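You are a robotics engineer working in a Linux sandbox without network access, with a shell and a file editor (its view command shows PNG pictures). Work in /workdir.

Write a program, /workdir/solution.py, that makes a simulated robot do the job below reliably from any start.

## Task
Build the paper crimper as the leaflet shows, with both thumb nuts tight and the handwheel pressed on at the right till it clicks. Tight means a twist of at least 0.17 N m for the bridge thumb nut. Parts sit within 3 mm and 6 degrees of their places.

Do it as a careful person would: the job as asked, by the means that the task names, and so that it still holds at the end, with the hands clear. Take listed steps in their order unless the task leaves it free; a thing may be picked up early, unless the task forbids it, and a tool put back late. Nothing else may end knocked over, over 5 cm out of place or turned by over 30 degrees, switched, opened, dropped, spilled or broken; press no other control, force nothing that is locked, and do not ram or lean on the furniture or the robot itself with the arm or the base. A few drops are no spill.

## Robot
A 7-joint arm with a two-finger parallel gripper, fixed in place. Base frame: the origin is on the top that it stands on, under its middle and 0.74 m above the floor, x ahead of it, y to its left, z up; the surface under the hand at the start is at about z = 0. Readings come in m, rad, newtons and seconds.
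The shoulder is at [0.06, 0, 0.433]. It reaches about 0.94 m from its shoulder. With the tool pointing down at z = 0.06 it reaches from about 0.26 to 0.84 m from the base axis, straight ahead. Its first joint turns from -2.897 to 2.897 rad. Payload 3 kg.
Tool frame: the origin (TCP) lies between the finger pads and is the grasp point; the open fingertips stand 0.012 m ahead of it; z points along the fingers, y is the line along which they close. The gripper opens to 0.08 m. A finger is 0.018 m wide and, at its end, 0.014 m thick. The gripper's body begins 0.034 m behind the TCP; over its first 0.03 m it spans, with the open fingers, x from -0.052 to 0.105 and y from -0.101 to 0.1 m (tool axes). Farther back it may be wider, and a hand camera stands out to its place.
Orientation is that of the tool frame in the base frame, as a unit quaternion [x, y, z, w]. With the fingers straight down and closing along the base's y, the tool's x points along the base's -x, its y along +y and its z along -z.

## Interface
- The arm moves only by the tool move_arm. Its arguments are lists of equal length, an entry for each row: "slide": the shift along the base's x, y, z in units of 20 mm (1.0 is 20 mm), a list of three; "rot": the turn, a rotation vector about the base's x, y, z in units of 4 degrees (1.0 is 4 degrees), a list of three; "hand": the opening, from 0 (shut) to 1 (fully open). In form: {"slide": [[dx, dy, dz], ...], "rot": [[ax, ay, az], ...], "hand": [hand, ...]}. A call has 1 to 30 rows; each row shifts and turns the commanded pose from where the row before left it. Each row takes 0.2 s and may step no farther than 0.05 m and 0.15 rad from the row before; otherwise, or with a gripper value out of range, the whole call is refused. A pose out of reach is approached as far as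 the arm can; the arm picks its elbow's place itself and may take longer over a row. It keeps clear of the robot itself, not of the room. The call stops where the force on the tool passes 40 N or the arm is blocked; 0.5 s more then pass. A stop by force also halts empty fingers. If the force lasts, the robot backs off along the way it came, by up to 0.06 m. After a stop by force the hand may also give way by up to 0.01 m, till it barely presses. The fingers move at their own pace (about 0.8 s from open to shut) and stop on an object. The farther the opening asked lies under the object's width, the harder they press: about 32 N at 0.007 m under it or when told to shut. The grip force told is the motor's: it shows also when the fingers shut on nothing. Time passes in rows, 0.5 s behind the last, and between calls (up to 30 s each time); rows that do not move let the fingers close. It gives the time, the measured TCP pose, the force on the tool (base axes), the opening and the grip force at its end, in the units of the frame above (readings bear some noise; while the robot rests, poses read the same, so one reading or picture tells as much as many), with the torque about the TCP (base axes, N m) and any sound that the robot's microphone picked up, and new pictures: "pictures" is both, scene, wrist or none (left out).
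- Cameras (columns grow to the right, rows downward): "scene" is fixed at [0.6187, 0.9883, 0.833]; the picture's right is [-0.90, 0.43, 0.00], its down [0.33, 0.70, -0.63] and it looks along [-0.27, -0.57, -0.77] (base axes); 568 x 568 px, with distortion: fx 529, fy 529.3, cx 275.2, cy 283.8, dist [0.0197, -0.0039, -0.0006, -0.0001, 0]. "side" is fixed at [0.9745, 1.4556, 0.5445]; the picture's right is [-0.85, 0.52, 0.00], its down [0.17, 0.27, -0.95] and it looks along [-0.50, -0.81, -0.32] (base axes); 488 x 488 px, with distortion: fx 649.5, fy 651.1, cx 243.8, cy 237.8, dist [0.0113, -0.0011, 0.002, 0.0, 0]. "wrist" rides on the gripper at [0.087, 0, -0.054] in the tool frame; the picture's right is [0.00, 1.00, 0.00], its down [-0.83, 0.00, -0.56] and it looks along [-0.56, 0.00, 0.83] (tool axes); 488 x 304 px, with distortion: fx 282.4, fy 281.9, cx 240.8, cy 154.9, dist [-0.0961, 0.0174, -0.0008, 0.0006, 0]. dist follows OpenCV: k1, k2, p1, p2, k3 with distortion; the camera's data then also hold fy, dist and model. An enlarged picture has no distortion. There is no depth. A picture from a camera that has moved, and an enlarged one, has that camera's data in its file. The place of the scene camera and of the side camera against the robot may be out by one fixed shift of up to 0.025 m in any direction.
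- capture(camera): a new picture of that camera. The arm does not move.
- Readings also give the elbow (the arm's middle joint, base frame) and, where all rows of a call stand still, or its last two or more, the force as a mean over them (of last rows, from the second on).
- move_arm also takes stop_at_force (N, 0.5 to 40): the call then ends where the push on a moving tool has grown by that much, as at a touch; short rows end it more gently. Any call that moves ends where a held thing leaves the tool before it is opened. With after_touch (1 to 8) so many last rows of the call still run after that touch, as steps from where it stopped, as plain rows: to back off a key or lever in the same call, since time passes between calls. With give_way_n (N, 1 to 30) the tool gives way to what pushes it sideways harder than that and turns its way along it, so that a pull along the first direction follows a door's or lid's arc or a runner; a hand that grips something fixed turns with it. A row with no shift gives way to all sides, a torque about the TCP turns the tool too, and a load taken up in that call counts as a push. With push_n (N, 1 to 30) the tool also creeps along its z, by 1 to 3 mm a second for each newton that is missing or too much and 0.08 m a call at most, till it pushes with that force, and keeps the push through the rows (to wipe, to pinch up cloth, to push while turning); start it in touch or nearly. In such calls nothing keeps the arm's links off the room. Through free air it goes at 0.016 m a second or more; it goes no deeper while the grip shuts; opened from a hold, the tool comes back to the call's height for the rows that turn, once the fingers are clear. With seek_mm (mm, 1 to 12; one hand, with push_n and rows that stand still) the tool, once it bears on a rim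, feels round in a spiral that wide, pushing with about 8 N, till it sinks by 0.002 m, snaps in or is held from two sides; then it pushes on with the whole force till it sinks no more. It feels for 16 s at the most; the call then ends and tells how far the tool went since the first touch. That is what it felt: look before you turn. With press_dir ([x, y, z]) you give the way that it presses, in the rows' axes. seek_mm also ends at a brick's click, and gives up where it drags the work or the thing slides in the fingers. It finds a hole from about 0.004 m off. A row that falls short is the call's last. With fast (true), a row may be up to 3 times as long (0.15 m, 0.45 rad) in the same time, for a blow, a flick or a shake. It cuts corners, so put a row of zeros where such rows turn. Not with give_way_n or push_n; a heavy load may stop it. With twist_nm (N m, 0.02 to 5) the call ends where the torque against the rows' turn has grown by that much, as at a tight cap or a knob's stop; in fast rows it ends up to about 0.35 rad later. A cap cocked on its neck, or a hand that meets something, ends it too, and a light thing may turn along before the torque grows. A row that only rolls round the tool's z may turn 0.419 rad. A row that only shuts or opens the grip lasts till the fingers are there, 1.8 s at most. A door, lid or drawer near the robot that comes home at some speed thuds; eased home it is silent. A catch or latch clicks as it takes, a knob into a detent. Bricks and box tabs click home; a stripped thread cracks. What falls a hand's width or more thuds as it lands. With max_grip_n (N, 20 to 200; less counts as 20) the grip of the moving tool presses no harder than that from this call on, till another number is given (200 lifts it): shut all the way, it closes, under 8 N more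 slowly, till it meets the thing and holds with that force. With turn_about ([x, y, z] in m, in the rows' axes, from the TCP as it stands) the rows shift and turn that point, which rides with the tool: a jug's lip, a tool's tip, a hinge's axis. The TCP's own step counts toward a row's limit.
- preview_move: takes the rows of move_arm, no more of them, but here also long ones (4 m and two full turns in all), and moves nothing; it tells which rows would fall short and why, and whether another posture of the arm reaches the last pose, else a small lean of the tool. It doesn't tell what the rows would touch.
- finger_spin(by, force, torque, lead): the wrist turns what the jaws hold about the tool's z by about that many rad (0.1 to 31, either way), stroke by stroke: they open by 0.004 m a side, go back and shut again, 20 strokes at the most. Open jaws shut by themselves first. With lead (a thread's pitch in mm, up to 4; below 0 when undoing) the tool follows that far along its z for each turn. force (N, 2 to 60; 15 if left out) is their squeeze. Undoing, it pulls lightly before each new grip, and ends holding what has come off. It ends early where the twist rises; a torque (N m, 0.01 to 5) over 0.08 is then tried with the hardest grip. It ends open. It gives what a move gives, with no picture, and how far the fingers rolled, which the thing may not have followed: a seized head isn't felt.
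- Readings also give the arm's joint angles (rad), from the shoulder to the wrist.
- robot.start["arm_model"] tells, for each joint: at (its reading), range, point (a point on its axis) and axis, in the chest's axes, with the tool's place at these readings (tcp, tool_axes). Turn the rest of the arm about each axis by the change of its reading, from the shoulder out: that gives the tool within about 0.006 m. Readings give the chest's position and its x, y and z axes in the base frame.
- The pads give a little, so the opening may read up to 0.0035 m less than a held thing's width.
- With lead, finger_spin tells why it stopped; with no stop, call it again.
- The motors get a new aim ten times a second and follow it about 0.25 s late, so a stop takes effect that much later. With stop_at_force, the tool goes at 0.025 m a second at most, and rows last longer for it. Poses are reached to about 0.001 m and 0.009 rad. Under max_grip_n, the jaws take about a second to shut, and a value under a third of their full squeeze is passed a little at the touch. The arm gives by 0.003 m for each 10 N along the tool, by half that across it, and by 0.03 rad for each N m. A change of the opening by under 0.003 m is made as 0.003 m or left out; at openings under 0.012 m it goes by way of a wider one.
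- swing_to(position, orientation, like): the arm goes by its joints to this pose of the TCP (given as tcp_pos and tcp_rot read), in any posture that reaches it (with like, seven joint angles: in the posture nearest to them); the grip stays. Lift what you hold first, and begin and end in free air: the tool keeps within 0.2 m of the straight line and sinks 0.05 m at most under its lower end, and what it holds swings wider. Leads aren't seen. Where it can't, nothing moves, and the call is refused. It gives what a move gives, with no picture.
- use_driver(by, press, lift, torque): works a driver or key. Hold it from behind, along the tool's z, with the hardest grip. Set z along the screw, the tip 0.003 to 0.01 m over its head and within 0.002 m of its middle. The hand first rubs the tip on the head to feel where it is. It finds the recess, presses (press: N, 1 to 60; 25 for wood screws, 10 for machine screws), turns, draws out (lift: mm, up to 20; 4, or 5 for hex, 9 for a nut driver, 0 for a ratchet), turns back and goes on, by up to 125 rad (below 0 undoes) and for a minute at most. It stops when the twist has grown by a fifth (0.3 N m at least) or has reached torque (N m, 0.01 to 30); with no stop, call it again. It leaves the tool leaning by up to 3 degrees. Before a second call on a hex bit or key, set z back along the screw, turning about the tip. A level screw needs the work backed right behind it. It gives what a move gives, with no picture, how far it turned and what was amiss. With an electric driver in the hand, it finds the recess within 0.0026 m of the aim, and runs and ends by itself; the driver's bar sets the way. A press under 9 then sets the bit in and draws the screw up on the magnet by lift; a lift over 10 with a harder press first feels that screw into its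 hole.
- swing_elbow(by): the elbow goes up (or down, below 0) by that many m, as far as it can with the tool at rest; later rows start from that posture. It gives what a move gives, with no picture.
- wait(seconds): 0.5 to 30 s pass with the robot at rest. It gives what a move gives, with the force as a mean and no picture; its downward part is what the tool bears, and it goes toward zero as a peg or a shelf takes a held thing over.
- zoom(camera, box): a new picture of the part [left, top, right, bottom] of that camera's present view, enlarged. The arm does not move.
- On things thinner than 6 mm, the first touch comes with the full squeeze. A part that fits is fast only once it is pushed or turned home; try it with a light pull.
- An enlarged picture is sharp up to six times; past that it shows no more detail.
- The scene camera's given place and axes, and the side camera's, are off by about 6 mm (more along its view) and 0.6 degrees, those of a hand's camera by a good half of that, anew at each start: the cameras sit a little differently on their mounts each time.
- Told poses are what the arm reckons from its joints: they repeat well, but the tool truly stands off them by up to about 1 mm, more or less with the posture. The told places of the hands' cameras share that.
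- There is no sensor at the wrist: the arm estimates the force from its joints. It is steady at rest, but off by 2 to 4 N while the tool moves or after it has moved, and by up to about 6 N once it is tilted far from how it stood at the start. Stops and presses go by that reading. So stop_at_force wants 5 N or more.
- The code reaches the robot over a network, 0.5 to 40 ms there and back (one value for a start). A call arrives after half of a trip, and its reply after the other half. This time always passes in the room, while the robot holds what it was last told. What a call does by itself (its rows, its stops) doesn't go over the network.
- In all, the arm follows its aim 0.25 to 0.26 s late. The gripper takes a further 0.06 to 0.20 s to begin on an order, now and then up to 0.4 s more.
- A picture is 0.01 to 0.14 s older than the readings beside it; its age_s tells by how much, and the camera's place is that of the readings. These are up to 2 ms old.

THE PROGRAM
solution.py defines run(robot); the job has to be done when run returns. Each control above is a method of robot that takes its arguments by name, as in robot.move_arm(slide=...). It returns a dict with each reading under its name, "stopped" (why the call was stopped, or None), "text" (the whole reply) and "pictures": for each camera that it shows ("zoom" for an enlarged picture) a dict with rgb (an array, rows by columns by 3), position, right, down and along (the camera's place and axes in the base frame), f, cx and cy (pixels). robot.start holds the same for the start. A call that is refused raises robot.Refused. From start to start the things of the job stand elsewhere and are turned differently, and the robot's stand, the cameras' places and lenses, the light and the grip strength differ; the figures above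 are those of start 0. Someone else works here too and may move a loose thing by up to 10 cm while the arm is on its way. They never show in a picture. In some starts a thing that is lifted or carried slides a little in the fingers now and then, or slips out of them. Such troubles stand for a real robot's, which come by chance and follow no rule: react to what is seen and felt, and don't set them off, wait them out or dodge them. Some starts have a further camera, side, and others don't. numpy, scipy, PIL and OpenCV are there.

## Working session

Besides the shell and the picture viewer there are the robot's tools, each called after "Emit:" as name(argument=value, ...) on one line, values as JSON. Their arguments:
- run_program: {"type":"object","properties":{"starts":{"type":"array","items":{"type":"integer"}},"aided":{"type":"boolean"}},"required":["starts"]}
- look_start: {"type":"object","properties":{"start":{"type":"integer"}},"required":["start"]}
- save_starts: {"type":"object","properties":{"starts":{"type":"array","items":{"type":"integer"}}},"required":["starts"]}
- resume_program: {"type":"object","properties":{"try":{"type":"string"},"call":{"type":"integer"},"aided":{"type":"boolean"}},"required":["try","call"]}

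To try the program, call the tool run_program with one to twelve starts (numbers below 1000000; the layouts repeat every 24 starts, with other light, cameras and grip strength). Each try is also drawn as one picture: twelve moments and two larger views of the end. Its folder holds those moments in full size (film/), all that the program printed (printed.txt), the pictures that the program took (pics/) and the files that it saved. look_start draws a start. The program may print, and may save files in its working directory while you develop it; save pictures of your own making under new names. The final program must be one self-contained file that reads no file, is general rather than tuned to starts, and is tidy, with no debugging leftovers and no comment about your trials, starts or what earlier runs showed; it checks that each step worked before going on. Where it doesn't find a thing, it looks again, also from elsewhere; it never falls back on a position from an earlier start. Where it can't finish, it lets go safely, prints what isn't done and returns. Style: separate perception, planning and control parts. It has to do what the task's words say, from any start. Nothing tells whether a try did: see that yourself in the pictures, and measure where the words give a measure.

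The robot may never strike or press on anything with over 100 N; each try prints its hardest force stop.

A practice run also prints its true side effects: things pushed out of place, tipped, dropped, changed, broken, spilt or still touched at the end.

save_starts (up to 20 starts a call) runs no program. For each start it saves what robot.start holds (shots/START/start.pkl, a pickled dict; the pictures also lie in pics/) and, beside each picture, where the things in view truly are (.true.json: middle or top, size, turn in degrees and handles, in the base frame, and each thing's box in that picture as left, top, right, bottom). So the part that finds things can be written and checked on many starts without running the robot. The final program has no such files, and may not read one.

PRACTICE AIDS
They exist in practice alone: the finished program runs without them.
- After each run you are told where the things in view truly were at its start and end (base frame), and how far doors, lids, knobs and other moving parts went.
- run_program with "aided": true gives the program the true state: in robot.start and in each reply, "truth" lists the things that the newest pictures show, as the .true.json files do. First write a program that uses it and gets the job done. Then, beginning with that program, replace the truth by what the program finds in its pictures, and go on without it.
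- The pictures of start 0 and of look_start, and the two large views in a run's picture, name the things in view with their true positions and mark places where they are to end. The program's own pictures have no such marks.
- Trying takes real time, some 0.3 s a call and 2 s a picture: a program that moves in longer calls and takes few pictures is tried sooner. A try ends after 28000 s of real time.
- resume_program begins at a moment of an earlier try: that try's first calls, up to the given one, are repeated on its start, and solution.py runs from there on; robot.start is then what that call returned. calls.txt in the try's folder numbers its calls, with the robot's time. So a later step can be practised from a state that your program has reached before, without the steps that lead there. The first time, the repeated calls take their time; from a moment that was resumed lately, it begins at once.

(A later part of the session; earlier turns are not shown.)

```bash
cd /workdir; cat src/c_vision.py src/d_search.py
```

```text
# ================================================================================================
# Perception: pictures, and models fitted to their edges
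# ================================================================================================

def logarithm(rgb):
    return np.log(np.asarray(rgb, np.float32) + 10)


def blue_mask(rgb):
    """The large blue areas of a picture: the mat."""
    logs = cv2.blur(logarithm(rgb), (3, 3))
    mask = ((logs[..., 2] - logs[..., 0] > 0.3) & (logs[..., 1] - logs[..., 0] > 0.1))
    mask = cv2.morphologyEx(mask.astype(np.uint8), cv2.MORPH_OPEN, np.ones((5, 5), np.uint8))
    _, labels, stats, _ = cv2.connectedComponentsWithStats(mask)
    areas = stats[1:, cv2.CC_STAT_AREA]
    return np.isin(labels, 1 + np.flatnonzero(areas > max(0.15 * areas.max(initial=0), 1500)))


class View:
    """A pinhole picture and its camera. The mat's colour serves as its white balance."""

    def __init__(self, rgb, camera, focal, centre, mat_colour):
        self.rgb, self.camera, self.mat_colour = rgb, camera, mat_colour
        self.focal, self.centre = focal, np.asarray(centre, float)
        self.size = np.array(rgb.shape[1::-1])

    @classmethod
    def of(cls, picture, correction, mat_colour):
        rgb, focal, cx, cy = picture["rgb"], picture["f"], picture["cx"], picture["cy"]
        if picture.get("dist") is not None:
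            lens = np.array([[focal, 0, cx], [0, picture.get("fy", focal), cy], [0, 0, 1]])
            ideal = np.array([[focal, 0, cx], [0, focal, cy], [0, 0, 1]])
            maps = cv2.initUndistortRectifyMap(lens, np.array(picture["dist"], float), None, ideal,
                                               rgb.shape[1::-1], cv2.CV_32FC1)
            rgb = cv2.remap(rgb, *maps, cv2.INTER_CUBIC, borderMode=cv2.BORDER_REPLICATE)
        return cls(rgb, camera_pose(picture) @ correction, focal, (cx, cy), mat_colour)

    @property
    def eye(self):
        return self.camera[:3, 3]

    @cached_property
    def tone(self):
        return cv2.GaussianBlur(16 * np.sqrt(self.rgb.astype(np.float32) + 12), (0, 0), 0.9)

    @cached_property
    def grain(self):
        steps = np.linalg.norm(self.tone[::3, 2:] - self.tone[::3, :-2], axis=2)
        return float(np.clip(np.median(steps), 1.3, 3.5))

    def project(self, points):
        """Pixels and depths."""
        local = (points - self.eye) @ self.camera[:3, :3]
        depths = np.maximum(local[..., 2:], 1e-3)
        return self.centre + self.focal * local[..., :2] / depths, depths[..., 0]

    def ground(self, pixels, height):
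        """Where the rays through these pixels meet a level plane."""
        rays = np.column_stack([(pixels - self.centre) / self.focal, np.ones(len(pixels))])
        rays = rays @ self.camera[:3, :3].T
        return self.eye + rays * ((height - self.eye[2]) / np.minimum(rays[:, 2], -0.02))[:, None]

    def shows(self, pixels, border=4):
        return ((pixels >= border) & (pixels <= self.size - 1 - border)).all(-1)

    def pixel_size(self, point):
        return float(self.project(point)[1]) / self.focal

    def shrunk(self, factor):
        if factor > 0.85:
            return self
        rgb = cv2.resize(self.rgb, None, fx=factor, fy=factor, interpolation=cv2.INTER_AREA)
        return View(rgb, self.camera, self.focal * factor, (self.centre + 0.5) * factor - 0.5,
                    self.mat_colour)

    def cropped(self, points, margin):
        """The part of the picture that shows these points and a margin (in m) around them."""
        pixels, depths = self.project(points)
        margin = margin * self.focal / max(depths.min(), 0.05)
        left, top = np.clip(pixels.min(0) - margin, 0, self.size - 16).astype(int)
        right, bottom = np.maximum(pixels.max(0) + margin, (left + 16, top + 16)).astype(int)
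        return View(self.rgb[top:bottom, left:right], self.camera, self.focal,
                    self.centre - (left, top), self.mat_colour)

    def sharpened(self, details):
        """This view, enlarged, with enlarged pictures of the same camera pasted in."""
        focal = np.median([detail.focal for detail in details])
        size = np.rint(self.size * focal / self.focal).astype(int)
        centre = (self.centre + 0.5) * focal / self.focal - 0.5
        canvas = np.zeros((size[1], size[0], 3), np.uint8)
        for view in (self, *details):
            scale = focal / view.focal
            warp = np.column_stack([scale * np.eye(2), centre - scale * view.centre])
            cv2.warpAffine(view.rgb, warp, tuple(map(int, size)), canvas, cv2.INTER_CUBIC,
                           cv2.BORDER_TRANSPARENT)
        return View(canvas, self.camera, focal, centre, self.mat_colour)

    def read(self, image, pixels):
        """An image's values at these pixels; zero outside the picture."""
        column, row = np.moveaxis(np.clip(np.rint(pixels), 0, self.size - 1).astype(int), -1, 0)
        return image[row, column] * self.shows(pixels, 0)

    @cached_property
    def colours(self):
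        """How well each pixel goes with each colour, from 0 to 1."""
        red, green, blue = cv2.split(cv2.blur(logarithm(self.rgb), (3, 3)) - self.mat_colour)
        light = (red + green + blue) / 3
        redness, yellowness = red - green - 0.3, green - blue - 0.33
        warmth = redness + yellowness
        plain = ramp(warmth, -0.5, -0.3) * ramp(warmth, 0.4, 0.22)
        return {"red": ramp(redness, 0.3, 0.5) * ramp(redness - yellowness, 0.1, 0.3),
                "pink": ramp(redness - yellowness, 0.1, 0.25) * ramp(warmth, 0, 0.15),
                "gold": ramp(yellowness, 0.2, 0.4) * ramp(redness - yellowness, 0.2, 0),
                "blue": ramp(warmth, -0.3, -0.45),
                "black": plain * ramp(light, 0.25, -0.2),
                "bright": plain * ramp(light, -0.7, -0.25)}

    @cached_property
    def edge_maps(self):
        """For each of eight directions, how strong an edge of that direction lies near a pixel."""
        across = cv2.Sobel(self.tone, cv2.CV_32F, 1, 0, scale=0.25)
        down = cv2.Sobel(self.tone, cv2.CV_32F, 0, 1, scale=0.25)
        xx, yy, xy = (across ** 2).sum(2), (down ** 2).sum(2), (across * down).sum(2)
        strength = np.maximum(np.hypot(xx - yy, 2 * xy) ** 0.5 - self.grain, 0)
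        strength /= strength + 6 + self.grain
        direction = np.arctan2(2 * xy, xx - yy) / 2
        return np.array([cv2.GaussianBlur(strength * np.cos(direction - k * np.pi / 8) ** 8,
                                          (0, 0), 0.8) for k in range(8)])

    def outline(self, body, placing):
        """The mask of the pixels that a body covers."""
        mask = np.zeros(self.rgb.shape[:2], np.uint8)
        for hull in body.hulls:
            pixels = np.clip(self.project(carry(placing, hull.points))[0], -1e4, 1e4)
            cv2.fillConvexPoly(mask, cv2.convexHull(np.rint(pixels * 16).astype(np.int32)), 1, shift=4)
        return mask

    def samples(self, shape, placing, blockers=()):
        """The edge points of a shape that can be seen: places, pixels and normals in the picture."""
        index = shape.visible(carry(inverse(placing), self.eye))
        points = carry(placing, shape.points[index])
        free = unhidden(points, self.eye, blockers)
        points, tangents = points[free], shape.tangents[index[free]] @ placing[:3, :3].T
        pixels = self.project(points)[0]
        along = unit(self.project(points + 1e-4 * tangents)[0] - pixels)
        return points, pixels, along[:, ::-1] * (1, -1)


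def unhidden(points, eye, blockers):
    """Which points no blocker (a body and its pose) hides from the eye."""
    free = np.ones(len(points), bool)
    for body, placing in blockers:
        back = inverse(placing)
        local, origin = carry(back, points), carry(back, eye)
        misses = np.linalg.norm(np.cross(unit(local - origin), body.middle - origin), axis=1)
        index = np.flatnonzero(free & (misses < body.radius))
        if len(index):
            free[index] = ~body.hides(local[index], origin)
    return free


def camera_pose(picture):
    return from_axes(picture["position"], picture["right"], picture["down"], picture["along"])


def edge_offsets(view, pixels, normals, reach):
    """How far along its normal each sample has an edge in the picture, and how clear that is."""
    steps = np.arange(-reach - 2, reach + 3.0)
    along = normals[:, ::-1] * (-1, 1)
    spots = (pixels[:, None, None] + steps[:, None, None] * normals[:, None, None]
             + spread(3, 1.5)[:, None] * along[:, None, None])
    spots = spots.astype(np.float32).reshape(len(pixels), -1, 2)
    tones = cv2.remap(view.tone, spots, None, cv2.INTER_LINEAR, borderMode=cv2.BORDER_REPLICATE)
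    tones = tones.reshape(len(pixels), len(steps), -1, 3).mean(2)
    slopes = np.linalg.norm(tones[:, 2:] - tones[:, :-2], axis=2)
    before, peak, after = slopes[:, :-2], slopes[:, 1:-1], slopes[:, 2:]
    offsets = steps[2:-2] + 0.5 * (before - after) / np.minimum(before - 2 * peak + after, -1e-6)
    is_edge = (peak >= before) & (peak > after) & (peak > 1.8 * view.grain)
    offsets = np.where(is_edge, offsets, 0)
    merit = is_edge * np.sqrt(peak) * np.exp(-0.5 * (offsets / (0.6 * reach)) ** 2)
    best = np.arange(len(pixels)), merit.argmax(1)
    return offsets[best], is_edge[best] * np.minimum(1, peak[best] / (6 * view.grain))


def stiffness(millimetres, degrees, axes=np.eye(4)):
    """The weight matrix of a pose that is known this well along and about the given axes."""
    deviations = np.concatenate([np.multiply(millimetres, MM), np.radians(degrees)])
    rotation = np.kron(np.eye(2), axes[:3, :3])
    return rotation @ np.diag(deviations ** -2.0) @ rotation.T


@dataclass
class Fit:
    pose: np.ndarray
    weight: np.ndarray     # what the pictures say about the pose, as a weight matrix
    support: float         # the share of the model's edges that the pictures confirm
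    colour: float          # the share of its outline that has the right colour
    spill: float           # the same for a band around the outline
    seen: float            # the share of its edges that is neither hidden nor out of the picture

    @property
    def quality(self):
        contrast = max(self.colour - self.spill, 0) ** 2
        return (self.support + 0.4 * contrast * (1 - self.support)) * min(1.0, 0.2 + self.colour)


def evidence(view, kind, placing, blockers, slack):
    """The weight matrix and the pull that a picture's edges put on a model's pose."""
    points, pixels, normals = view.samples(kind.shape, placing, blockers)
    inside = view.shows(pixels)
    if inside.sum() < 10:
        return np.zeros((6, 6)), np.zeros(6)
    points, pixels, normals = points[inside], pixels[inside], normals[inside]
    pixel = view.pixel_size(points.mean(0))
    reach = int(np.clip(np.ceil(slack / pixel), 2, 24))
    offsets, clarity = edge_offsets(view, pixels, normals, reach)
    rates = np.column_stack([normals * view.focal, -((pixels - view.centre) * normals).sum(1)])
    rates = (rates / view.project(points)[1][:, None]) @ view.camera[:3, :3].T
    # Blur makes a thing look a little bigger or smaller than it is: a seventh unknown.
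    outward = pixels - pixels.mean(0)
    swelling = (outward * normals).sum(1) / np.linalg.norm(outward, axis=1).mean()
    rates = np.column_stack([rates, np.cross(points - placing[:3, 3], rates), swelling])
    blur = np.hypot(0.3, 0.1 * MM / pixel) + 0.25 * (reach - 2)
    trust = clarity / (1 + (offsets / (0.3 * reach)) ** 2) * 40 / max(len(points), 200) / blur ** 2
    weight, pull = rates.T @ (rates * trust[:, None]), rates.T @ (trust * offsets)
    shared = weight[:6, 6] / (weight[6, 6] + blur ** -2)
    return weight[:6, :6] - np.outer(shared, weight[6, :6]), pull[:6] - shared * pull[6]


def fit(views, kind, guess, prior, blockers=(), expected=None, slack=2.5 * MM):
    """Moves a model onto the edges in the pictures, from a guess that is off by up to slack."""
    expected = guess if expected is None else expected
    placing = guess
    for share in (1, 0.8, 0.6, 0.45, 0.3, 0.2, 0.1, 0, 0, 0):
        weight, pull = map(sum, zip(*[evidence(view, kind, placing, blockers, share * slack)
                                      for view in views]))
        pull = pull - prior @ difference(expected, placing)
        placing = nudged(placing, np.linalg.solve(weight + prior, pull))
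    return Fit(placing, weight, *agreement(views, kind, placing, blockers))


def agreement(views, kind, placing, blockers=()):
    """Support, colour, spill and seen share (see Fit) of a model at a pose."""
    results = []
    for view in views:
        view = view.cropped(carry(placing, kind.shape.corners), 12 * MM)
        _, pixels, normals = view.samples(kind.shape, placing, blockers)
        inside = view.shows(pixels)
        if inside.sum() < 10:
            continue
        pixel = view.pixel_size(carry(placing, kind.shape.middle))
        near = max(0.8, 0.3 * MM / pixel)
        offsets, clarity = edge_offsets(view, pixels[inside], normals[inside], int(near) + 2)
        support = np.mean(np.sqrt(clarity) * ramp(np.abs(offsets), 1.5 * near, 0.75 * near))
        outline = view.outline(kind.shape, placing)
        band = np.ones((2 * int(1 + MM / pixel) + 1,) * 2, np.uint8)
        core = np.argwhere(cv2.erode(outline, band))[::5, ::-1]
        ring = np.argwhere(cv2.dilate(outline, band, iterations=2) > cv2.dilate(outline, band))[::5, ::-1]
        depth = pixel * view.focal - kind.shape.radius / 2
        shares = []
        for area in (core, ring):
            local = np.column_stack([(area - view.centre) / view.focal, np.ones(len(area))]) * depth
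            area = area[unhidden(carry(view.camera, local), view.eye, blockers)]
            shares.append(view.read(view.colours[kind.colour], area).sum() / max(len(area), 1))
        total = len(kind.shape.visible(carry(inverse(placing), view.eye)))
        results.append((support, *shares, inside.sum() / total))
    if not results:
        return 0.0, 0.0, 0.0, 0.0
    results = np.array(results)
    return *np.average(results[:, :3], axis=0, weights=results[:, 3]), results[:, 3].max()


# ================================================================================================
# Perception: searching pictures for things
# ================================================================================================

def sweep(view, kind, placings, shifts, blockers=(), known=None):
    """Scores each placing at each shift by the edges and the colour that it would meet."""
    maps, colour = view.edge_maps, view.colours[kind.colour]
    if known is not None:
        maps, colour = np.where(known, 0.15, maps), np.where(known, 0.4, colour)
    maps = np.pad(maps, ((0, 0), (1, 1), (1, 1)), constant_values=0.1)
    scores = np.zeros((len(placings), len(shifts)))
    for row, placing in enumerate(placings):
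        points, _, normals = view.samples(kind.shape, placing, blockers)
        if len(points) < 20:
            continue
        chosen = np.linspace(0, len(points) - 1, min(len(points), 110)).astype(int)
        channels = np.rint(np.arctan2(*normals[chosen].T[::-1]) * 8 / np.pi).astype(int) % 8
        pixels = view.project(points[chosen] + shifts[:, None])[0]
        pixels = np.clip(np.rint(pixels) + 1, 0, view.size + 1).astype(int)
        members = np.eye(8)[channels]
        counts = members.sum(0)
        means = maps[channels, pixels[..., 1], pixels[..., 0]] @ members / np.maximum(counts, 1)
        edges = np.exp(np.log(means + 0.05) @ (counts ** 0.7) / (counts ** 0.7).sum())
        filling = carry(placing, kind.shape.filling)
        filling = filling[unhidden(filling, view.eye, blockers)]
        tint = view.read(colour, view.project(filling + shifts[:, None])[0])
        scores[row] = edges * (0.2 + tint.sum(1) / max(len(filling), 1))
    return scores


def search_step(kind):
    return float(np.clip(kind.shape.radius / 9, 1.8 * MM, 4.5 * MM))


def lying(kind, up, yaw, floor):
    """The pose of a kind that rests on a level floor with its middle over the origin."""
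    tipping = pose(turn=(np.pi, 0, 0)) if up[2] < -0.99 else pose(
        turn=unit(np.cross(up, UP)) * np.arccos(np.clip(up[2], -1, 1)))
    placing = turned(UP, yaw) @ tipping
    middle = carry(placing, kind.shape.middle)
    return shifted(placing, (-middle[0], -middle[1], floor + kind.depth(up)))


def ways_to_lie(kind, rests, floor):
    placings = []
    for up in rests:
        span = 180 if any(np.allclose(twin[:3, :3] @ up, up) for twin in kind.twins) else 360
        count = np.radians(span) * kind.shape.radius / (1.6 * search_step(kind))
        if kind.spindle is not None and abs(kind.spindle @ up) > 0.9:
            count = 1
        level = floor + (kind.stand / 2 if up is kind.rests[0] else 0)
        placings += [lying(kind, up, yaw, level)
                     for yaw in np.linspace(0, span, int(np.ceil(count)), endpoint=False)]
    return placings


def straightened(kind, placing):
    """The same pose without the spin that a round thing doesn't show, and level if nearly so."""
    if kind.spindle is not None:
        across = np.cross(UP, placing[:3, :3] @ kind.spindle)
        if np.linalg.norm(across) > 0.07:
            across = placing[:3, :3].T @ across * (1 if kind.spindle[0] else -1)
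            placing = placing @ pose(turn=kind.spindle * np.arctan2(
                np.cross(AXIS_Y, across) @ kind.spindle, across[1]))
    up = placing[:3, :3] @ np.round(placing[2, :3])
    if up[2] / max(np.linalg.norm(up), 1e-9) > np.cos(np.radians(2.5)) and np.linalg.norm(up) < 1.1:
        placing = about_middle(kind, placing, np.cross(up, UP))
    return placing


def best_guesses(kind, candidates, places):
    """From scored poses, the best few orientations at each of the best few places."""
    groups = []
    for _, placing in sorted(candidates, key=lambda candidate: -candidate[0]):
        middle = carry(placing, kind.shape.middle)
        group = next((group for group in groups if np.linalg.norm(
            carry(group[0], kind.shape.middle) - middle) < 0.8 * kind.shape.radius), None)
        if group is None:
            groups += [[placing]] if len(groups) < places else []
        elif len(group) < 4 and all(kind.mismatch(placing, other)[1] > 28 for other in group):
            group.append(placing)
    return groups


def promising(view, kind, spots, known):
    """The spots that have the kind's colour, with edges of crossing directions around them."""
    size = max(int(kind.shape.radius / view.pixel_size(spots.mean(0))), 3)
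    pixels = view.project(spots)[0]
    tint = view.read(cv2.blur(view.colours[kind.colour] * ~known, (size, size)), pixels)
    busy = np.array([view.read(cv2.blur(edges * ~known, (2 * size, 2 * size)), pixels)
                     for edges in view.edge_maps])
    crossing = np.minimum(busy, np.maximum(np.roll(busy, 3, 0), np.roll(busy, 4, 0))).max(0)
    merit = ramp(tint, 0.12, 0.45) * crossing
    best = np.argsort(-merit)[:7000]
    return spots[best[merit[best] > 0.001]]


def search(view, kind, spots, blockers=(), rests=None, places=2):
    """Fits of a kind that lies with its middle near one of the spots, the best first."""
    step = search_step(kind)
    placings = ways_to_lie(kind, rests or kind.rests, MAT_TOP)
    height = carry(placings[0], kind.shape.middle)[2]
    spots = np.column_stack([spots, np.full(len(spots), height)])
    spots = spots[view.shows(view.project(spots)[0], 0)]
    if not len(spots):
        return []
    view = view.cropped(spots, kind.shape.radius + 0.02)
    coarse = view.shrunk(2.2 * view.pixel_size(spots.mean(0)) / step)
    known = np.zeros(coarse.rgb.shape[:2], bool)
    for body, placing in blockers:
        known |= cv2.dilate(coarse.outline(body, placing), None) > 0
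    spots = promising(coarse, kind, spots, known)
    cell = 0.3 * np.linalg.norm(view.eye - spots.mean(0)) if len(spots) else 1
    cells = np.floor((spots - spots.min(0, initial=9)) / cell) @ (1, 1000, 0)
    candidates = []
    for number in np.unique(cells):
        group = spots[cells == number] * (1, 1, 0)
        centre = group.mean(0)
        here = [shifted(placing, centre) for placing in placings]
        scores = sweep(coarse, kind, here, group - centre, known=known)
        best = scores.argmax(0)
        for column in np.argsort(-scores.max(0))[:150]:
            candidates.append((scores[best[column], column], shifted(placings[best[column]], group[column])))
        for row, column in enumerate(scores.argmax(1)):
            candidates.append((scores[row, column], shifted(placings[row], group[column])))
    prior = stiffness((15, 15, 4), (5, 5, 20))
    fits = [max((fit([view], kind, guess, prior, blockers, slack=1.5 * step) for guess in group),
                key=lambda found: found.quality)
            for group in best_guesses(kind, candidates, places)]
    return sorted(fits, key=lambda found: -found.quality)


def refit(views, kind, placings, shifts, prior, blockers):
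    """The best fit that starts from the first placing, or from another placing and a shift."""
    middle = carry(placings[0], kind.shape.middle)
    step = max(search_step(kind) / 2, 1.2 * MM)
    views = [view.cropped(carry(placings[0], kind.shape.corners), 0.03) for view in views]
    scores = sum(sweep(view.shrunk(2.2 * view.pixel_size(middle) / step), kind, placings, shifts, blockers)
                 for view in views)
    guesses = [placings[0]]
    for row, column in zip(*np.unravel_index(np.argsort(-scores, axis=None)[:200], scores.shape)):
        guess = shifted(placings[row], shifts[column])
        differences = [kind.mismatch(guess, other) for other in guesses]
        if len(guesses) < 6 and all(distance > 2.5 * MM or angle > 7 for distance, angle in differences):
            guesses.append(guess)
    fits = [fit(views, kind, guess, prior, blockers, slack=1.5 * step) for guess in guesses]
    return max(fits, key=lambda found: found.quality + 0.02 * (found is fits[0]))


def about_middle(kind, placing, turn):
    middle = carry(placing, kind.shape.middle)
    return pose(middle, turn) @ pose(-middle) @ placing


def refit_loose(views, kind, guess, blockers):
    """The fit of a thing that rests near the guess, perhaps a little tilted or on a stand."""
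    angle = min(12, 0.25 / kind.shape.radius)
    turns = [(0, 0, 0)] + [np.radians(angle) * side * axis for axis in np.eye(3) for side in SIDES]
    placings = [about_middle(kind, guess, turn) for turn in turns]
    if kind is DRIVE_ROLLER:
        placings += [placing @ HALF_TURN for placing in placings]
    steps = spread(6 * MM, 1.5 * MM)
    free = refit(views, kind, placings, grid(steps, steps, steps), stiffness((9, 9, 4), (6, 6, 15)), blockers)
    level = straightened(kind, free.pose)
    rise = level[2, 3] - kind.depth(level[2, :3]) - np.array([0, MAT_TOP, MAT_TOP + kind.stand])
    rise = rise[np.abs(rise).argmin()]
    if abs(rise) > 2.5 * MM or np.abs(level[2, :3]).max() < 0.9999:
        return free
    resting = fit(views, kind, shifted(level, -rise * UP), stiffness((3, 3, 0.3), (0.2, 0.2, 5)), blockers)
    return resting if resting.quality > free.quality - 0.06 else free


def refit_held(view, kind, tool, in_hand, blockers):
    """The fit of a held thing, which may have slid along the pads or turned between them."""
    placings = [tool @ turned(AXIS_Y, pitch) @ in_hand for pitch in sorted(spread(28, 4), key=abs)]
    steps = spread(14 * MM, MM)
    shifts = grid(steps, [0], steps) @ tool[:3, :3].T
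    slid = refit([view], kind, placings, shifts, stiffness((3, 0.4, 2), (0.7, 3, 0.7), tool), blockers)
    still = fit([view], kind, placings[0], stiffness((0.5, 0.4, 0.5), (0.5, 0.5, 0.5), tool), blockers)
    return slid if slid.quality > still.quality + 0.06 else still


def refit_frame(view, guess, blockers, prior, slack):
    first = fit([view], FRAME, guess, prior, blockers, slack=slack)
    return fit([view], FRAME, first.pose, prior, blockers, guess, 1.2 * MM)


def refit_seated(view, step, frame, blockers):
    """The fit of a part that is in its seat, or on the last stretch of its way there."""
    way = frame[:3, :3] @ step.way[-1] * MM
    shifts = np.linspace(0 * way, way, int(np.linalg.norm(way) / MM))
    prior = stiffness((1, 1, 2), (2, 2, 2), frame)
    return refit([view], step.kind, [frame @ step.seat], shifts, prior, blockers)


def calibrate(sightings, things, camera_prior, wobble):
    """A camera's correction and the things' poses that explain best what it has seen.

    sightings are (view, number of the thing, fit), things are (pose, prior), and wobble is how
    much, in m and rad, the camera's told pose errs from one picture to the next."""
    weight = block_diag(camera_prior, *[prior for _, prior in things])
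    pull = np.zeros(len(weight))
    for view, number, found in sightings:
        axes, arm = view.camera[:3, :3], found.pose[:3, 3] - view.eye
        lever = np.block([[axes, np.cross(axes.T, arm).T], [np.zeros((3, 3)), axes]])
        doubt = inverse(found.weight + np.eye(6)) + lever @ np.diag(np.repeat(wobble, 3) ** 2) @ lever.T
        rates = np.zeros((6, len(weight)))
        rates[:, :6] = -lever
        rates[:, 6 * number + 6:6 * number + 12] = np.eye(6)
        weight += rates.T @ inverse(doubt) @ rates
        pull += rates.T @ inverse(doubt) @ difference(things[number][0], found.pose)
    correction, *changes = np.linalg.solve(weight, pull).reshape(-1, 6)
    poses = [nudged(placing, change) for (placing, _), change in zip(things, changes)]
    return pose(correction[:3], correction[3:]), poses


def spots_around(place, radius, kind):
    steps = spread(radius, search_step(kind))
    offsets = grid(steps, steps)
    return place[:2] + offsets[np.linalg.norm(offsets, axis=1) <= radius]


def spots_on(mat, margin, step):
    """Places on the mat and within a margin around it."""
    local = grid(spread(MAT_HALF[0] + margin, step), spread(MAT_HALF[1] + margin, step), [0])
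    return carry(mat, local)[:, :2]


def find_mat(view):
    pixels = np.argwhere(blue_mask(view.rgb))[:, ::-1]
    if len(pixels) < 3000:
        return None
    centre, sides, angle = cv2.minAreaRect(view.ground(pixels, MAT_TOP)[:, :2].astype(np.float32))
    guess = pose((*centre, 0)) @ turned(UP, angle + 90 * (sides[1] > sides[0]))
    return fit([view], MAT, guess, stiffness((50, 50, 2), (0.1, 0.1, 5)), slack=0.04).pose


def find_leaflet(view, mat):
    """The leaflet's pose beside one of the mat's long sides, or None."""
    pink = cv2.GaussianBlur(view.colours["pink"], (0, 0), 0.005 / view.pixel_size(mat[:3, 3]))
    around = np.array([(0, 0), (0, 0.05), (-0.05, 0.015), (0.05, 0.015)])
    spots = LEAFLET_PATCHES[:, None] + around
    spots = carry(LEAFLET_FACE, np.concatenate([spots, np.zeros((*spots.shape[:2], 1))], axis=2))
    shifts = grid(spread(0.3, 0.007), 0.33 + spread(0.17, 0.007), [0])
    best = (2.5, None)
    for side, yaw in itertools.product((mat, mat @ HALF_TURN), spread(36, 3)):
        points = carry(side, carry(turned(UP, yaw), spots) + shifts[:, None, None])
        values = view.read(pink, view.project(points)[0])
        scores = (values[..., 0] - values[..., 1:].mean(2)).sum(1)
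        if scores.max() > best[0]:
            best = scores.max(), side @ pose(shifts[scores.argmax()]) @ turned(UP, yaw)
    return best[1]
```

```bash
cd /workdir; cat src/e_world.py src/f_planning.py
```

```text
# ================================================================================================
# Perception: the cameras, and what is known of the bench
# ================================================================================================

class Eyes:
    """The cameras, with what has been learnt of their mounts and colours."""

    def __init__(self, robot, tool):
        self.robot = robot
        self.lenses = robot.start["pictures"]
        self.corrections = {name: np.eye(4) for name in self.lenses}
        self.mat_colours = {}
        self.told_mount = inverse(tool) @ camera_pose(self.lenses["wrist"])

    @property
    def mount(self):
        """The wrist camera in the tool frame."""
        return self.told_mount @ self.corrections["wrist"]

    def whole(self, name):
        picture = self.robot.capture(camera=name)["pictures"][name]
        if name not in self.mat_colours:
            mask = blue_mask(picture["rgb"])
            if mask.sum() < 3000:
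                raise Setback(f"the {name} camera doesn't see the mat")
            self.mat_colours[name] = np.median(logarithm(picture["rgb"])[mask], axis=0)
        return View.of(picture, self.corrections[name], self.mat_colours[name])

    def enlarged(self, name, corner, far_corner):
        size = np.array(self.lenses[name]["rgb"].shape[1::-1])
        half = np.clip((far_corner - corner) / 2, size / 12, size / 2)
        middle = np.clip((corner + far_corner) / 2, half, size - half)
        box = [int(value) for value in (*(middle - half), *(middle + half))]
        picture = self.robot.zoom(camera=name, box=box)["pictures"]["zoom"]
        return View.of(picture, self.corrections[name], self.mat_colours[name])

    def close_up(self, tool, points, margin):
        """The wrist camera's picture of these points and a margin (in m) around them."""
        lens = self.lenses["wrist"]
        whole = View(lens["rgb"], tool @ self.mount, lens["f"], (lens["cx"], lens["cy"]), None)
        pixels, depths = whole.project(points)
        margins = margin * whole.focal / np.maximum(depths, 0.05)[:, None]
        return self.enlarged("wrist", *np.clip([(pixels - margins).min(0), (pixels + margins).max(0)],
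                                               0, whole.size))

    def mosaic(self, name, whole, points):
        """A fixed camera's picture, sharpened by enlarged tiles wherever it shows the points."""
        side = 0.4 * whole.size[0]
        pixels = whole.project(points)[0]
        pixels = pixels[whole.shows(pixels, 0)]
        tiles = []
        while len(pixels) > 0.01 * len(points) and len(tiles) < 8:
            starts = np.linspace(0, whole.size[0] - side, 13)
            corners = grid(starts, starts)
            inside = (np.abs(pixels - corners[:, None] - side / 2) < side / 2 - 3).all(2)
            best = (inside @ (1 / np.maximum(inside.sum(0), 1))).argmax()
            tiles.append(self.enlarged(name, corners[best], corners[best] + side))
            pixels = pixels[~inside[best]]
        return whole.sharpened(tiles) if tiles else whole


@dataclass(eq=False)
class Thing:
    kind: Kind
    pose: np.ndarray
    quality: float = 1.0      # how sure it is that the thing is there
    doubt: float = 0.0        # how far its place may be off

    @property
    def middle(self):
        return carry(self.pose, self.kind.shape.middle)

    @property
    def corners(self):
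        return carry(self.pose, self.kind.shape.corners)

    def overlaps(self, other):
        mine, theirs = (thing.kind.boxes.placed(thing.pose) for thing in (self, other))
        return min(mine.distances(other.middle).min(), theirs.distances(self.middle).min()) < 2 * MM


class World:
    """Where the things on the bench are, as far as the cameras have shown it."""

    def __init__(self):
        self.mat = self.leaflet = self.frame = None
        self.seated = []          # the steps that are done
        self.loose = []
        self.ruled_out = []       # what a close look showed not to be there
        self.bare = np.zeros((0, 3))   # places on the mat, with the radius that is free around them

    def things(self):
        if self.frame is None:
            return list(self.loose)
        built = [Thing(step.kind, self.frame.pose @ step.seat) for step in self.seated]
        return [self.frame, *built, *self.loose]

    def blockers(self, apart_from=None):
        """What can hide things from a camera."""
        fixed = [(PLINTH_BODY, np.eye(4)), (RAIL_BODY, self.mat), (LEAFLET_BODY, self.leaflet)]
        return ([(body, placing) for body, placing in fixed if placing is not None]
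                + [(thing.kind.shape, thing.pose) for thing in self.things() if thing is not apart_from])

    def obstacles(self, apart_from=None):
        """What the hand has to keep clear of, beside the mat and the table."""
        boxes = PLINTH_BOXES + (RAIL_BOXES.grown(2 * MM) + SURROUNDINGS).placed(self.mat)
        if self.leaflet is not None:
            boxes += LEAFLET_BOXES.grown(12 * MM).placed(self.leaflet)
        for thing in self.things():
            if thing is not apart_from:
                boxes += thing.kind.boxes.grown(thing.doubt).placed(thing.pose)
        return boxes

    def wanted(self, kind):
        return sum(step.kind is kind for step in STEPS if step not in self.seated)

    def leads(self, kind):
        """Where things of this kind seem to be, the likeliest first."""
        return sorted((thing for thing in self.loose if thing.kind is kind),
                      key=lambda thing: -thing.quality)

    def read_bench(self, view):
        """Finds the mat, the leaflet and the frame in a fixed camera's picture."""
        mat = find_mat(view)
        if mat is None:
            raise Setback("the mat isn't seen")
        leaflet = find_leaflet(view, mat)
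        if leaflet is not None and carry(inverse(mat), leaflet[:3, 3])[1] < 0:
            mat = mat @ HALF_TURN
        self.mat, self.leaflet = mat, leaflet
        self.read_frame(view, spots_on(mat, 0.12, search_step(FRAME)), 0.03)

    def read_frame(self, view, spots, doubt):
        fits = search(view, FRAME, spots, places=2)
        if not fits or fits[0].quality < 0.4:
            raise Setback("the frame isn't seen")
        self.frame = Thing(FRAME, fits[0].pose, fits[0].quality, doubt)

    def read_parts(self, view, kinds, area, doubt):
        """Searches a picture for loose parts; area gives the spots for a step between them."""
        self.loose = [thing for thing in self.loose if thing.kind not in kinds]
        for kind in kinds:
            wanted = self.wanted(kind)
            fits = search(view, kind, area(search_step(kind)), self.blockers(), places=wanted + 2)
            leads = [Thing(kind, found.pose, found.quality * self.likelihood(kind, found.pose), doubt)
                     for found in fits]
            for lead in sorted(leads, key=lambda thing: -thing.quality):
                known = self.things() + [thing for thing in self.ruled_out if thing.kind is kind]
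                enough = 0.3 if len(self.leads(kind)) < wanted else 0.7
                if lead.quality > enough and not any(map(lead.overlaps, known)):
                    self.loose.append(lead)

    def likelihood(self, kind, placing):
        """Parts are mostly on the mat, and mostly upright."""
        off_mat = np.abs(carry(inverse(self.mat), placing[:3, 3])[:2]) - MAT_HALF
        tilt = np.abs(straightened(kind, placing)[2, 2])
        return (1 - 0.3 * ramp(off_mat.max(), 0.03, 0.12)) * (0.85 + 0.15 * ramp(tilt, 0.6, 0.9))

    def read_bare_places(self, view):
        cell = 4 * MM
        local = grid(spread(MAT_HALF[0] + cell, cell), spread(MAT_HALF[1] + cell, cell), [MAT_TOP])
        points = carry(self.mat, local)
        blue = view.read(view.colours["blue"], view.project(points)[0]) > 0.3
        blue = blue.astype(np.uint8).reshape(len(np.unique(local[:, 0])), -1)
        room = cv2.distanceTransform(cv2.medianBlur(blue, 3), cv2.DIST_L2, 5).ravel() * cell
        self.bare = np.column_stack([points[:, :2], room])[room > 0.02][::3]


# ================================================================================================
# Planning: reach, clearance, grips and routes
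# ================================================================================================

STAND_OFF = 0.06          # from here the hand takes its last look at a part, and closes in
LIFT = 0.025


class Kinematics:
    """The arm's joints, from the model that the robot tells."""

    def __init__(self, start):
        model, chest = start["arm_model"], pose(start["chest position"])
        self.readings = np.array(model["at"])
        self.points, self.axes = carry(chest, np.array(model["point"])), unit(np.array(model["axis"]))
        self.tool = chest @ from_axes(model["tcp"], *model["tool_axes"])
        self.low, self.high = (np.array(model["range"]) + (0.07, -0.07)).T
        self.low[3] = 0.51        # the elbow stays bent

    def forward(self, joints):
        """For each row of joint angles: the tool's pose, and the places and axes of the joints."""
        link = np.tile(np.eye(4), (len(joints), 1, 1))
        points, axes = [], []
        for angles, point, axis in zip((joints - self.readings).T, self.points, self.axes):
            points.append(link[:, :3, :3] @ point + link[:, :3, 3])
            axes.append(link[:, :3, :3] @ axis)
            link[:, :3, :3] = link[:, :3, :3] @ Rotation.from_rotvec(np.outer(angles, axis)).as_matrix()
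            link[:, :3, 3] = points[-1] - link[:, :3, :3] @ point
        return link @ self.tool, np.stack(points, 1), np.stack(axes, 1)

    def skeleton(self, joints):
        """For each posture, points that run along the inside of the elbow and the forearm."""
        _, points, axes = self.forward(joints)
        elbow, wrist = points[:, 3], points[:, 5]
        behind = [start + axis * ((elbow - start) * axis).sum(1, keepdims=True)
                  for start, axis in ((points[:, 1], axes[:, 2]), (wrist, axes[:, 4]))]
        beside = [elbow + side * 0.05 * axes[:, 3] for side in SIDES]
        return np.stack([behind[0], *beside, *np.linspace(behind[1], wrist, 5)], axis=1)

    def outward(self, places):
        """The level vector from the first joint's axis to each place."""
        return (places - self.points[0]) * (1, 1, 0)

    def solve(self, tools, seeds=None, rounds=32):
        """Joint angles for the tool poses, and how much each strains the arm: inf out of reach."""
        joints = np.zeros((len(tools), 7)) + ([0, 0.5, 0, 1.9, 0, 0.8, 0] if seeds is None else seeds)
        if seeds is None:
            joints[:, 0] = np.radians(heading(self.outward(tools[:, :3, 3]).T))
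            roll = joints[:, 0] - np.radians(heading(tools[:, :3, 1].T) - 90)
            lowest = (self.low[6] + self.high[6]) / 2 - np.pi
            joints[:, 6] = (roll - lowest) % (2 * np.pi) + lowest
        joints = np.clip(joints, self.low, self.high)
        scale = np.repeat([1, 0.3], 3)
        for remaining in range(rounds, 0, -1):
            reached, points, axes = self.forward(joints)
            errors = difference(reached, tools) * scale
            rates = np.concatenate([np.cross(axes, reached[:, None, :3, 3] - points), axes], 2) * scale
            relief = -0.2 * joints * (0, 0, 1, 0, 1, 0, 0) * (remaining > 10)
            steps = damped_steps(rates, errors, relief)
            free = ~((joints <= self.low) & (steps < 0) | (joints >= self.high) & (steps > 0))
            steps = damped_steps(rates * free[..., None], errors, relief * free)
            steps /= np.maximum(np.abs(steps).max(1, keepdims=True) / 0.4, 1)
            joints = np.clip(joints + steps, self.low, self.high)
        slack = np.minimum(joints - self.low, self.high - joints)
        strain = 1.5 * (ramp(slack, 0.4, 0) ** 2).sum(1) + 0.5 * (joints[:, [2, 4]] ** 2).sum(1)
        return joints, np.where(np.linalg.norm(errors, axis=1) < 0.5 * MM, strain, np.inf)


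def damped_steps(rates, errors, relief):
    """The joint steps nearest to relief that undo the errors."""
    errors = errors - np.einsum("nji,nj->ni", rates, relief)
    normal = np.swapaxes(rates, 1, 2) @ rates + 1e-4 * np.eye(6)
    return (rates @ np.linalg.solve(normal, errors[..., None]))[..., 0] + relief


@dataclass
class Grips:
    """Ways to hold a thing: tool poses in its own frame. A family shares one orientation."""
    tools: np.ndarray
    widths: np.ndarray
    costs: np.ndarray
    families: np.ndarray

    def __getitem__(self, chosen):
        return Grips(self.tools[chosen], self.widths[chosen], self.costs[chosen], self.families[chosen])

    def __len__(self):
        return len(self.costs)

    @staticmethod
    def only(in_hand, width):
        return Grips(inverse(in_hand)[None], np.array([width]), np.zeros(1), np.zeros(1, int))

    def best_of_families(self, costs):
        order = np.argsort(costs)
        order = order[np.isfinite(costs[order])]
        return order[np.sort(np.unique(self.families[order], return_index=True)[1])]


@cache
def grips_of(kind):
    """All grips that put enough of the pads on a kind's faces."""
    waist = np.array(kind.waist) * MM
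    offsets = grid(spread(20 * MM, 5 * MM), [0], np.arange(0, -28 * MM, -MM))
    steps = spread(0.05, MM)
    parts = []
    for axis, width in kind.widths.items():
        closing = np.eye(3)[axis]
        face = grid(steps, steps) @ [np.cross(closing, UP), UP]
        girth = np.zeros(3) if kind.spindle is None else np.cross(kind.spindle, closing)
        face = waist + face[np.abs(face @ girth) < 1e-6]
        face = face[kind.shape.within(face + closing * (width / 2 - 0.6) * MM).any(1)]
        for side, pitch in itertools.product(SIDES, range(0, 360, 10)):
            base = from_axes(waist, np.cross(UP, side * closing), side * closing, -UP) @ turned(AXIS_Y, pitch)
            touching = True
            for rim in (face + 4 * MM * girth, face - 4 * MM * girth):
                x, _, z = np.moveaxis(carry(inverse(base), rim) - offsets[:, None], 2, 0)
                touching = touching & (np.abs(x) < PAD_HALF) & (z > -8 * MM) & (z < FINGERTIP - MM / 2)
            tools = np.array([base @ pose(offset) for offset in offsets])
            parts.append((tools, np.full(len(tools), width * MM), touching.sum(1), np.full(len(tools), len(parts))))
    tools, widths, contacts, families = map(np.concatenate, zip(*parts))
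    shares = contacts / np.array([contacts[widths == width].max() for width in widths[::len(offsets)]]).repeat(len(offsets))
    offsets = np.tile(offsets, (len(parts), 1))
    costs = 1.5 * (1 - shares + np.abs(offsets[:, 0]) / min(kind.shape.radius, 0.04)) - 15 * offsets[:, 2]
    grips = Grips(tools, widths, costs, families)[shares > 0.25]
    return grips[PALM_BOXES.gap(grips.tools, kind.boxes, 3 * MM) > 2 * MM]


def spins(kind, placing, span):
    """The poses of a round thing that differ by a turn about its axis alone."""
    if kind.spindle is None:
        return [placing]
    return [placing @ turned(kind.spindle, angle) for angle in range(0, span, 15)]


@dataclass
class Pick:
    tool: np.ndarray
    width: float
    in_hand: np.ndarray       # the thing in the tool frame
    cost: float

    @property
    def stand_off(self):
        return self.tool @ pose((0, 0, -STAND_OFF))

    @property
    def lifted(self):
        return shifted(self.tool, UP * LIFT)


@dataclass
class Route:
    rise: list                # tool poses, straight up
    swings: list              # tool poses and their postures, to go to by the joints
    fall: list                # tool poses, straight down


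class Planner:
    def __init__(self, start, world):
        self.kinematics, self.world = Kinematics(start), world

    # -- Routes ----------------------------------------------------------------------------------

    def clearance(self, tools, boxes, obstacles, enough):
        """The gap between what the arm carries and the obstacles or the mat, for each pose."""
        return np.minimum(boxes.gap(tools, obstacles, enough), boxes.lowest(tools) - MAT_TOP)

    def ladder(self, tool, joints):
        """Poses and postures that rise from these, away from the near or far end of the reach."""
        rises = np.arange(15) * 0.03
        outward = self.kinematics.outward(tool[:3, 3])
        radius = np.linalg.norm(outward)
        shifts = np.clip(np.clip(radius, 0.33, 0.68) - radius, -0.4 * rises, 0.8 * rises)
        rungs = np.array([shifted(tool, rise * UP + shift * unit(outward)) for rise, shift in zip(rises, shifts)])
        postures, strain = self.kinematics.solve(rungs, joints, 10)
        count = 1 + np.isfinite(strain[1:]).cumprod().sum()
        return rungs[:count], postures[:count]

    def swings(self, start, end):
        """Postures that divide a straight line of the joints so that no part of it bulges much."""
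        for count in range(1, 6):
            postures = np.linspace(start, end, 8 * count + 1)
            places = self.kinematics.forward(postures)[0][:, :3, 3]
            pieces = [places[first:first + 9] for first in range(0, 8 * count, 8)]
            if all(np.linalg.norm(piece - np.linspace(piece[0], piece[-1], 9), axis=1).max() < 0.12
                   and piece[:, 2].min() > piece[[0, -1], 2].min() - 0.03 for piece in pieces):
                break
        return postures[8::8]

    def route(self, joints, goal, boxes):
        """The lowest clear way from this posture to a tool pose, or None."""
        goal_joints, strain = self.kinematics.solve(goal[None])
        if not np.isfinite(strain[0]):
            return None
        start = self.kinematics.forward(joints[None])[0][0]
        ladders = self.ladder(start, joints), self.ladder(goal, goal_joints[0])
        obstacles = self.world.obstacles()
        at_ends = self.clearance(np.array([start, goal]), boxes, obstacles, 0.03) - 2 * MM
        elbow_room = min(0.07, obstacles.distances(self.kinematics.skeleton(joints[None])).min() - 0.01)
        for height in np.arange(min(start[2, 3], goal[2, 3]) - 0.01, 0.5, 0.03):
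            (rise, up), (fall, down) = ([part[:np.searchsorted(ladder[0][:, 2, 3], height) + 1] for part in ladder]
                                        for ladder in ladders)
            across = np.linspace(up[-1], down[-1], int(np.abs(up[-1] - down[-1]).max() / 0.04) + 2)
            postures = np.vstack([across, up, (up[1:] + up[:-1]) / 2, down, (down[1:] + down[:-1]) / 2])
            tools = self.kinematics.forward(postures)[0]
            from_ends = np.linalg.norm(tools[:, None, :3, 3] - [start[:3, 3], goal[:3, 3]], axis=2)
            needed = np.minimum((at_ends + 0.15 * from_ends).min(1), 0.025)
            needed[:len(across)] = np.maximum(needed[:len(across)], 0.012)
            if ((self.clearance(tools, boxes, obstacles, 0.03) >= needed).all()
                    and obstacles.distances(self.kinematics.skeleton(postures)).min() > elbow_room):
                swings = self.swings(up[-1], down[-1])
                ends = [*self.kinematics.forward(swings)[0][:-1], fall[-1]]
                return Route(list(rise[1:]), list(zip(ends, swings)), list(fall[-2::-1]))
        return None

    def parking(self, joints, eye):
        """Tool poses in which the arm hides little of the mat from a fixed camera, the best first."""
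        tools = np.array([turned(UP, bearing) @ pose((radius, 0, height)) @ POINTING_DOWN
                          for bearing in range(-120, 121, 15) for radius in (0.42, 0.55) for height in (0.36, 0.48)])
        postures, strain = self.kinematics.solve(tools)
        hands = (tools[:, None] @ PALM_BOXES.poses)[..., :3, 3]
        bulk = np.concatenate([self.kinematics.skeleton(postures), hands, tools[:, None, :3, 3]], axis=1)
        rays = unit(np.insert(spots_on(self.world.mat, 0.08, 0.04), 2, 0, axis=1) - eye)
        misses = np.linalg.norm(np.cross((bulk - eye)[:, :, None], rays), axis=-1).min(1)
        costs = strain + 20 * (misses < 0.11).mean(1) + 0.3 * np.abs(postures - joints)[:, :4].max(1)
        return [tools[index] for index in np.argsort(costs)]

    def viewpoints(self, joints, boxes, mount, thing, distance, pitches=(35, 20, 0)):
        """Tool poses from which the wrist camera sees a thing, the handiest first."""
        tools, costs = [], []
        for yaw, pitch, stretch in itertools.product(range(0, 360, 20), pitches, (1, 1.3, 1.7)):
            tool = turned(UP, yaw) @ POINTING_DOWN @ turned(AXIS_Y, pitch)
            aim = carry(tool @ mount, UP * distance * stretch)
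            tools.append(shifted(tool, thing.middle - aim))
            costs.append(0.3 * pitches.index(pitch) + 1.5 * (stretch - 1))
        tools = np.array(tools)
        postures, strain = self.kinematics.solve(tools)
        gaps = self.clearance(tools, boxes, self.world.obstacles(), 0.04)
        costs += strain + 0.3 * np.abs(postures - joints).max(1) + np.where(gaps < 0.025, np.inf, 0)
        filling, blockers = carry(thing.pose, thing.kind.shape.filling), self.world.blockers(thing)
        for index in np.flatnonzero(np.isfinite(costs)):
            costs[index] += 5 * (1 - unhidden(filling, (tools[index] @ mount)[:3, 3], blockers).mean())
        return [tools[index] for index in np.argsort(costs) if np.isfinite(costs[index])]

    # -- Grips -----------------------------------------------------------------------------------

    def handling(self, placings, grips, obstacles, least, roomy):
        """What it costs to hold a thing at each placing with each grip: inf where it can't be."""
        tools = np.array(placings)[:, None] @ grips.tools
        lean, roll = 1 + tools[..., 2, 2], tools[..., 2, 1] ** 2
        costs = np.where((lean < 0.6) & (roll < 0.52), 3 * lean + 5 * roll, np.inf)
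        mat = MAT.boxes.grown(np.array([3, 3, 0]) * MM).placed(self.world.mat)
        for width in np.unique(grips.widths):
            hand = hand_boxes(width + PLAY)
            rows, columns = np.nonzero(np.isfinite(costs) & (grips.widths == width))
            held = tools[rows, columns]
            above = np.minimum(hand.lowest(held), hand.gap(held, mat, 4 * MM))
            gaps = np.full(len(held), -1.0)
            gaps[above > 1.5 * MM] = hand.gap(held[above > 1.5 * MM], obstacles, roomy)
            costs[rows, columns] += np.where(gaps < least, np.inf, ramp(gaps, roomy, least)
                                             + 0.3 * ramp(above, 3.5 * MM, 1.5 * MM))
        rows, columns = np.nonzero(np.isfinite(costs))
        if len(rows):
            _, leaders, members = np.unique(grips.families[columns] * len(tools) + rows,
                                            return_index=True, return_inverse=True)
            seeds = self.kinematics.solve(tools[rows, columns][leaders])[0]
            costs[rows, columns] += self.kinematics.solve(tools[rows, columns], seeds[members], 7)[1]
        return costs

    def passable(self, stations, boxes, obstacles, least):
        """Whether the tool can go straight from each of these poses to the next."""
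        tools = np.array([stations[0]] + [tool for start, end in zip(stations, stations[1:])
                                          for tool in between(start, end, 0.01)])
        first, strain = self.kinematics.solve(tools[:1])
        return (np.isfinite(strain[0]) and boxes.gap(tools, obstacles, 0.01).min() >= least
                and np.isfinite(self.kinematics.solve(tools, first[0])[1]).all())

    def picks(self, thing, grips, onward):
        """Picks of a thing, the best first; onward gives what each grip costs after the pick."""
        placings = spins(thing.kind, straightened(thing.kind, thing.pose), 180)
        obstacles = self.world.obstacles(thing)
        costs = self.handling(placings, grips, obstacles, 1.5 * MM, 8 * MM) + grips.costs
        usable = np.isfinite(costs).any(0)
        if not usable.any():
            return
        grips, costs = grips[usable], costs[:, usable]
        costs = costs + onward(grips)
        options = [(costs[row, column], row, column) for row in range(len(placings))
                   for column in grips.best_of_families(costs[row])]
        for cost, row, column in sorted(options)[:25]:
            pick = Pick(placings[row] @ grips.tools[column], grips.widths[column],
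                        inverse(grips.tools[column]), cost)
            if self.passable([pick.stand_off, pick.tool, pick.lifted], hand_boxes(pick.width + PLAY),
                             obstacles, 0):
                yield pick

    def seat_costs(self, step, grips, apart_from=None):
        """The ways in which a part can sit in its seat, and what each grip costs for each."""
        seats = [spun for seat in step.kind.alike(step.seat) for spun in spins(step.kind, seat, 360)]
        placings = [self.world.frame.pose @ step.stations(seat)[-1] for seat in seats]
        costs = self.handling(placings, grips, self.world.obstacles(apart_from), 0.3 * MM, 4 * MM)
        costs[:, np.abs(grips.tools[:, next(iter(step.kind.widths)), 1]) < 0.7] = np.inf
        if step.kind is NUT:
            axes = inverse(grips.tools)
            on_axis = (np.abs(axes[:, 2, 2]) > np.cos(np.radians(4))) & (np.abs(axes[:, 0, 3]) < 4 * MM)
            costs[:, ~on_axis] = np.inf
        return seats, costs

    def seating(self, step, in_hand, width, joints=None, apart_from=None):
        """The best way for a held part to sit in its seat, or None if the grip allows none."""
        seats, costs = self.seat_costs(step, Grips.only(in_hand, width), apart_from)
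        tools = self.world.frame.pose @ np.array(seats) @ inverse(in_hand)
        costs = costs[:, 0]
        if joints is not None:
            costs += 0.3 * np.abs(self.kinematics.solve(tools)[0] - joints).max(1)
        for index in np.argsort(costs)[:min(np.isfinite(costs).sum(), 4)]:
            way = [self.world.frame.pose @ station @ inverse(in_hand) for station in step.stations(seats[index])]
            if self.passable(way, hand_boxes(width), self.world.obstacles(apart_from), 0):
                return seats[index]
        return None

    def direct_picks(self, thing, step):
        """Picks with which the part goes straight into its seat."""
        for pick in self.picks(thing, grips_of(thing.kind),
                               lambda grips: self.seat_costs(step, grips, thing)[1].min(0)):
            if self.seating(step, pick.in_hand, pick.width, apart_from=thing) is not None:
                yield pick

    # -- Putting a part down, to grip it anew ------------------------------------------------------

    def resting_places(self, kind, near, apart_from):
        """A few bare places on the mat, well within reach."""
        places = np.column_stack([self.world.bare[:, :2], np.full(len(self.world.bare), 0.02)])
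        obstacles = self.world.obstacles(apart_from)
        radii = np.linalg.norm(self.kinematics.outward(places), axis=1)
        tall = Boxes(obstacles.poses, obstacles.halves + (0, 0, 0.04))
        costs = (3 * ramp(self.world.bare[:, 2], kind.shape.radius + 0.025, kind.shape.radius - 0.015)
                 + 3 * ramp(tall.distances(places).min(1), kind.shape.radius + 0.06, kind.shape.radius)
                 + 20 * np.maximum(np.abs(radii - 0.48) - 0.13, 0) + np.linalg.norm(places - near, axis=1))
        chosen = []
        for place in places[np.argsort(costs)]:
            if len(chosen) < 3 and all(np.linalg.norm(place - other) > 0.08 for other in chosen):
                chosen.append(place)
        return [place * (1, 1, 0) for place in chosen]

    def rest_costs(self, thing, grips, rests):
        """Poses in which a part may be let go over the mat, and what each grip costs for each."""
        kind, placings, extras = thing.kind, [], []
        for rank, place in enumerate(self.resting_places(kind, thing.middle, thing)):
            for up, yaw in itertools.product(rests, range(0, 360, 30)):
                for twin in kind.alike(shifted(lying(kind, up, yaw, MAT_TOP), place)):
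                    placings.append(twin)
                    extras.append(0.4 * rank)
        obstacles = self.world.obstacles(thing)
        extras += np.where(kind.boxes.gap(np.array(placings), obstacles, 0.01) < 8 * MM, np.inf, 0)
        return placings, self.handling(placings, grips, obstacles, 4 * MM, 0.02) + extras[:, None]

    def resting(self, thing, in_hand, width, step):
        """The pose in which a held part is best put down, so that it can be gripped better."""
        placings, costs = self.rest_costs(thing, Grips.only(in_hand, width), thing.kind.rests[:1])
        order = np.argsort(costs[:, 0])[:min(np.isfinite(costs).sum(), 8)]
        self.world.loose, loose = [other for other in self.world.loose if other is not thing], self.world.loose
        good = next((index for index in order
                     if any(self.direct_picks(Thing(thing.kind, placings[index]), step))), None)
        self.world.loose = loose
        return None if good is None else placings[good]

    def staging_picks(self, thing, step):
        """Picks with which the part can be put down in a better place."""
        def onward(grips):
            costs = np.full(len(grips), np.inf)
            firsts = grips.best_of_families(grips.costs)
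            costs[firsts] = self.rest_costs(thing, grips[firsts], thing.kind.rests[:1])[1].min(0)
            return costs

        for pick in self.picks(thing, grips_of(thing.kind), onward):
            if self.resting(thing, pick.in_hand, pick.width, step) is not None:
                yield pick
```

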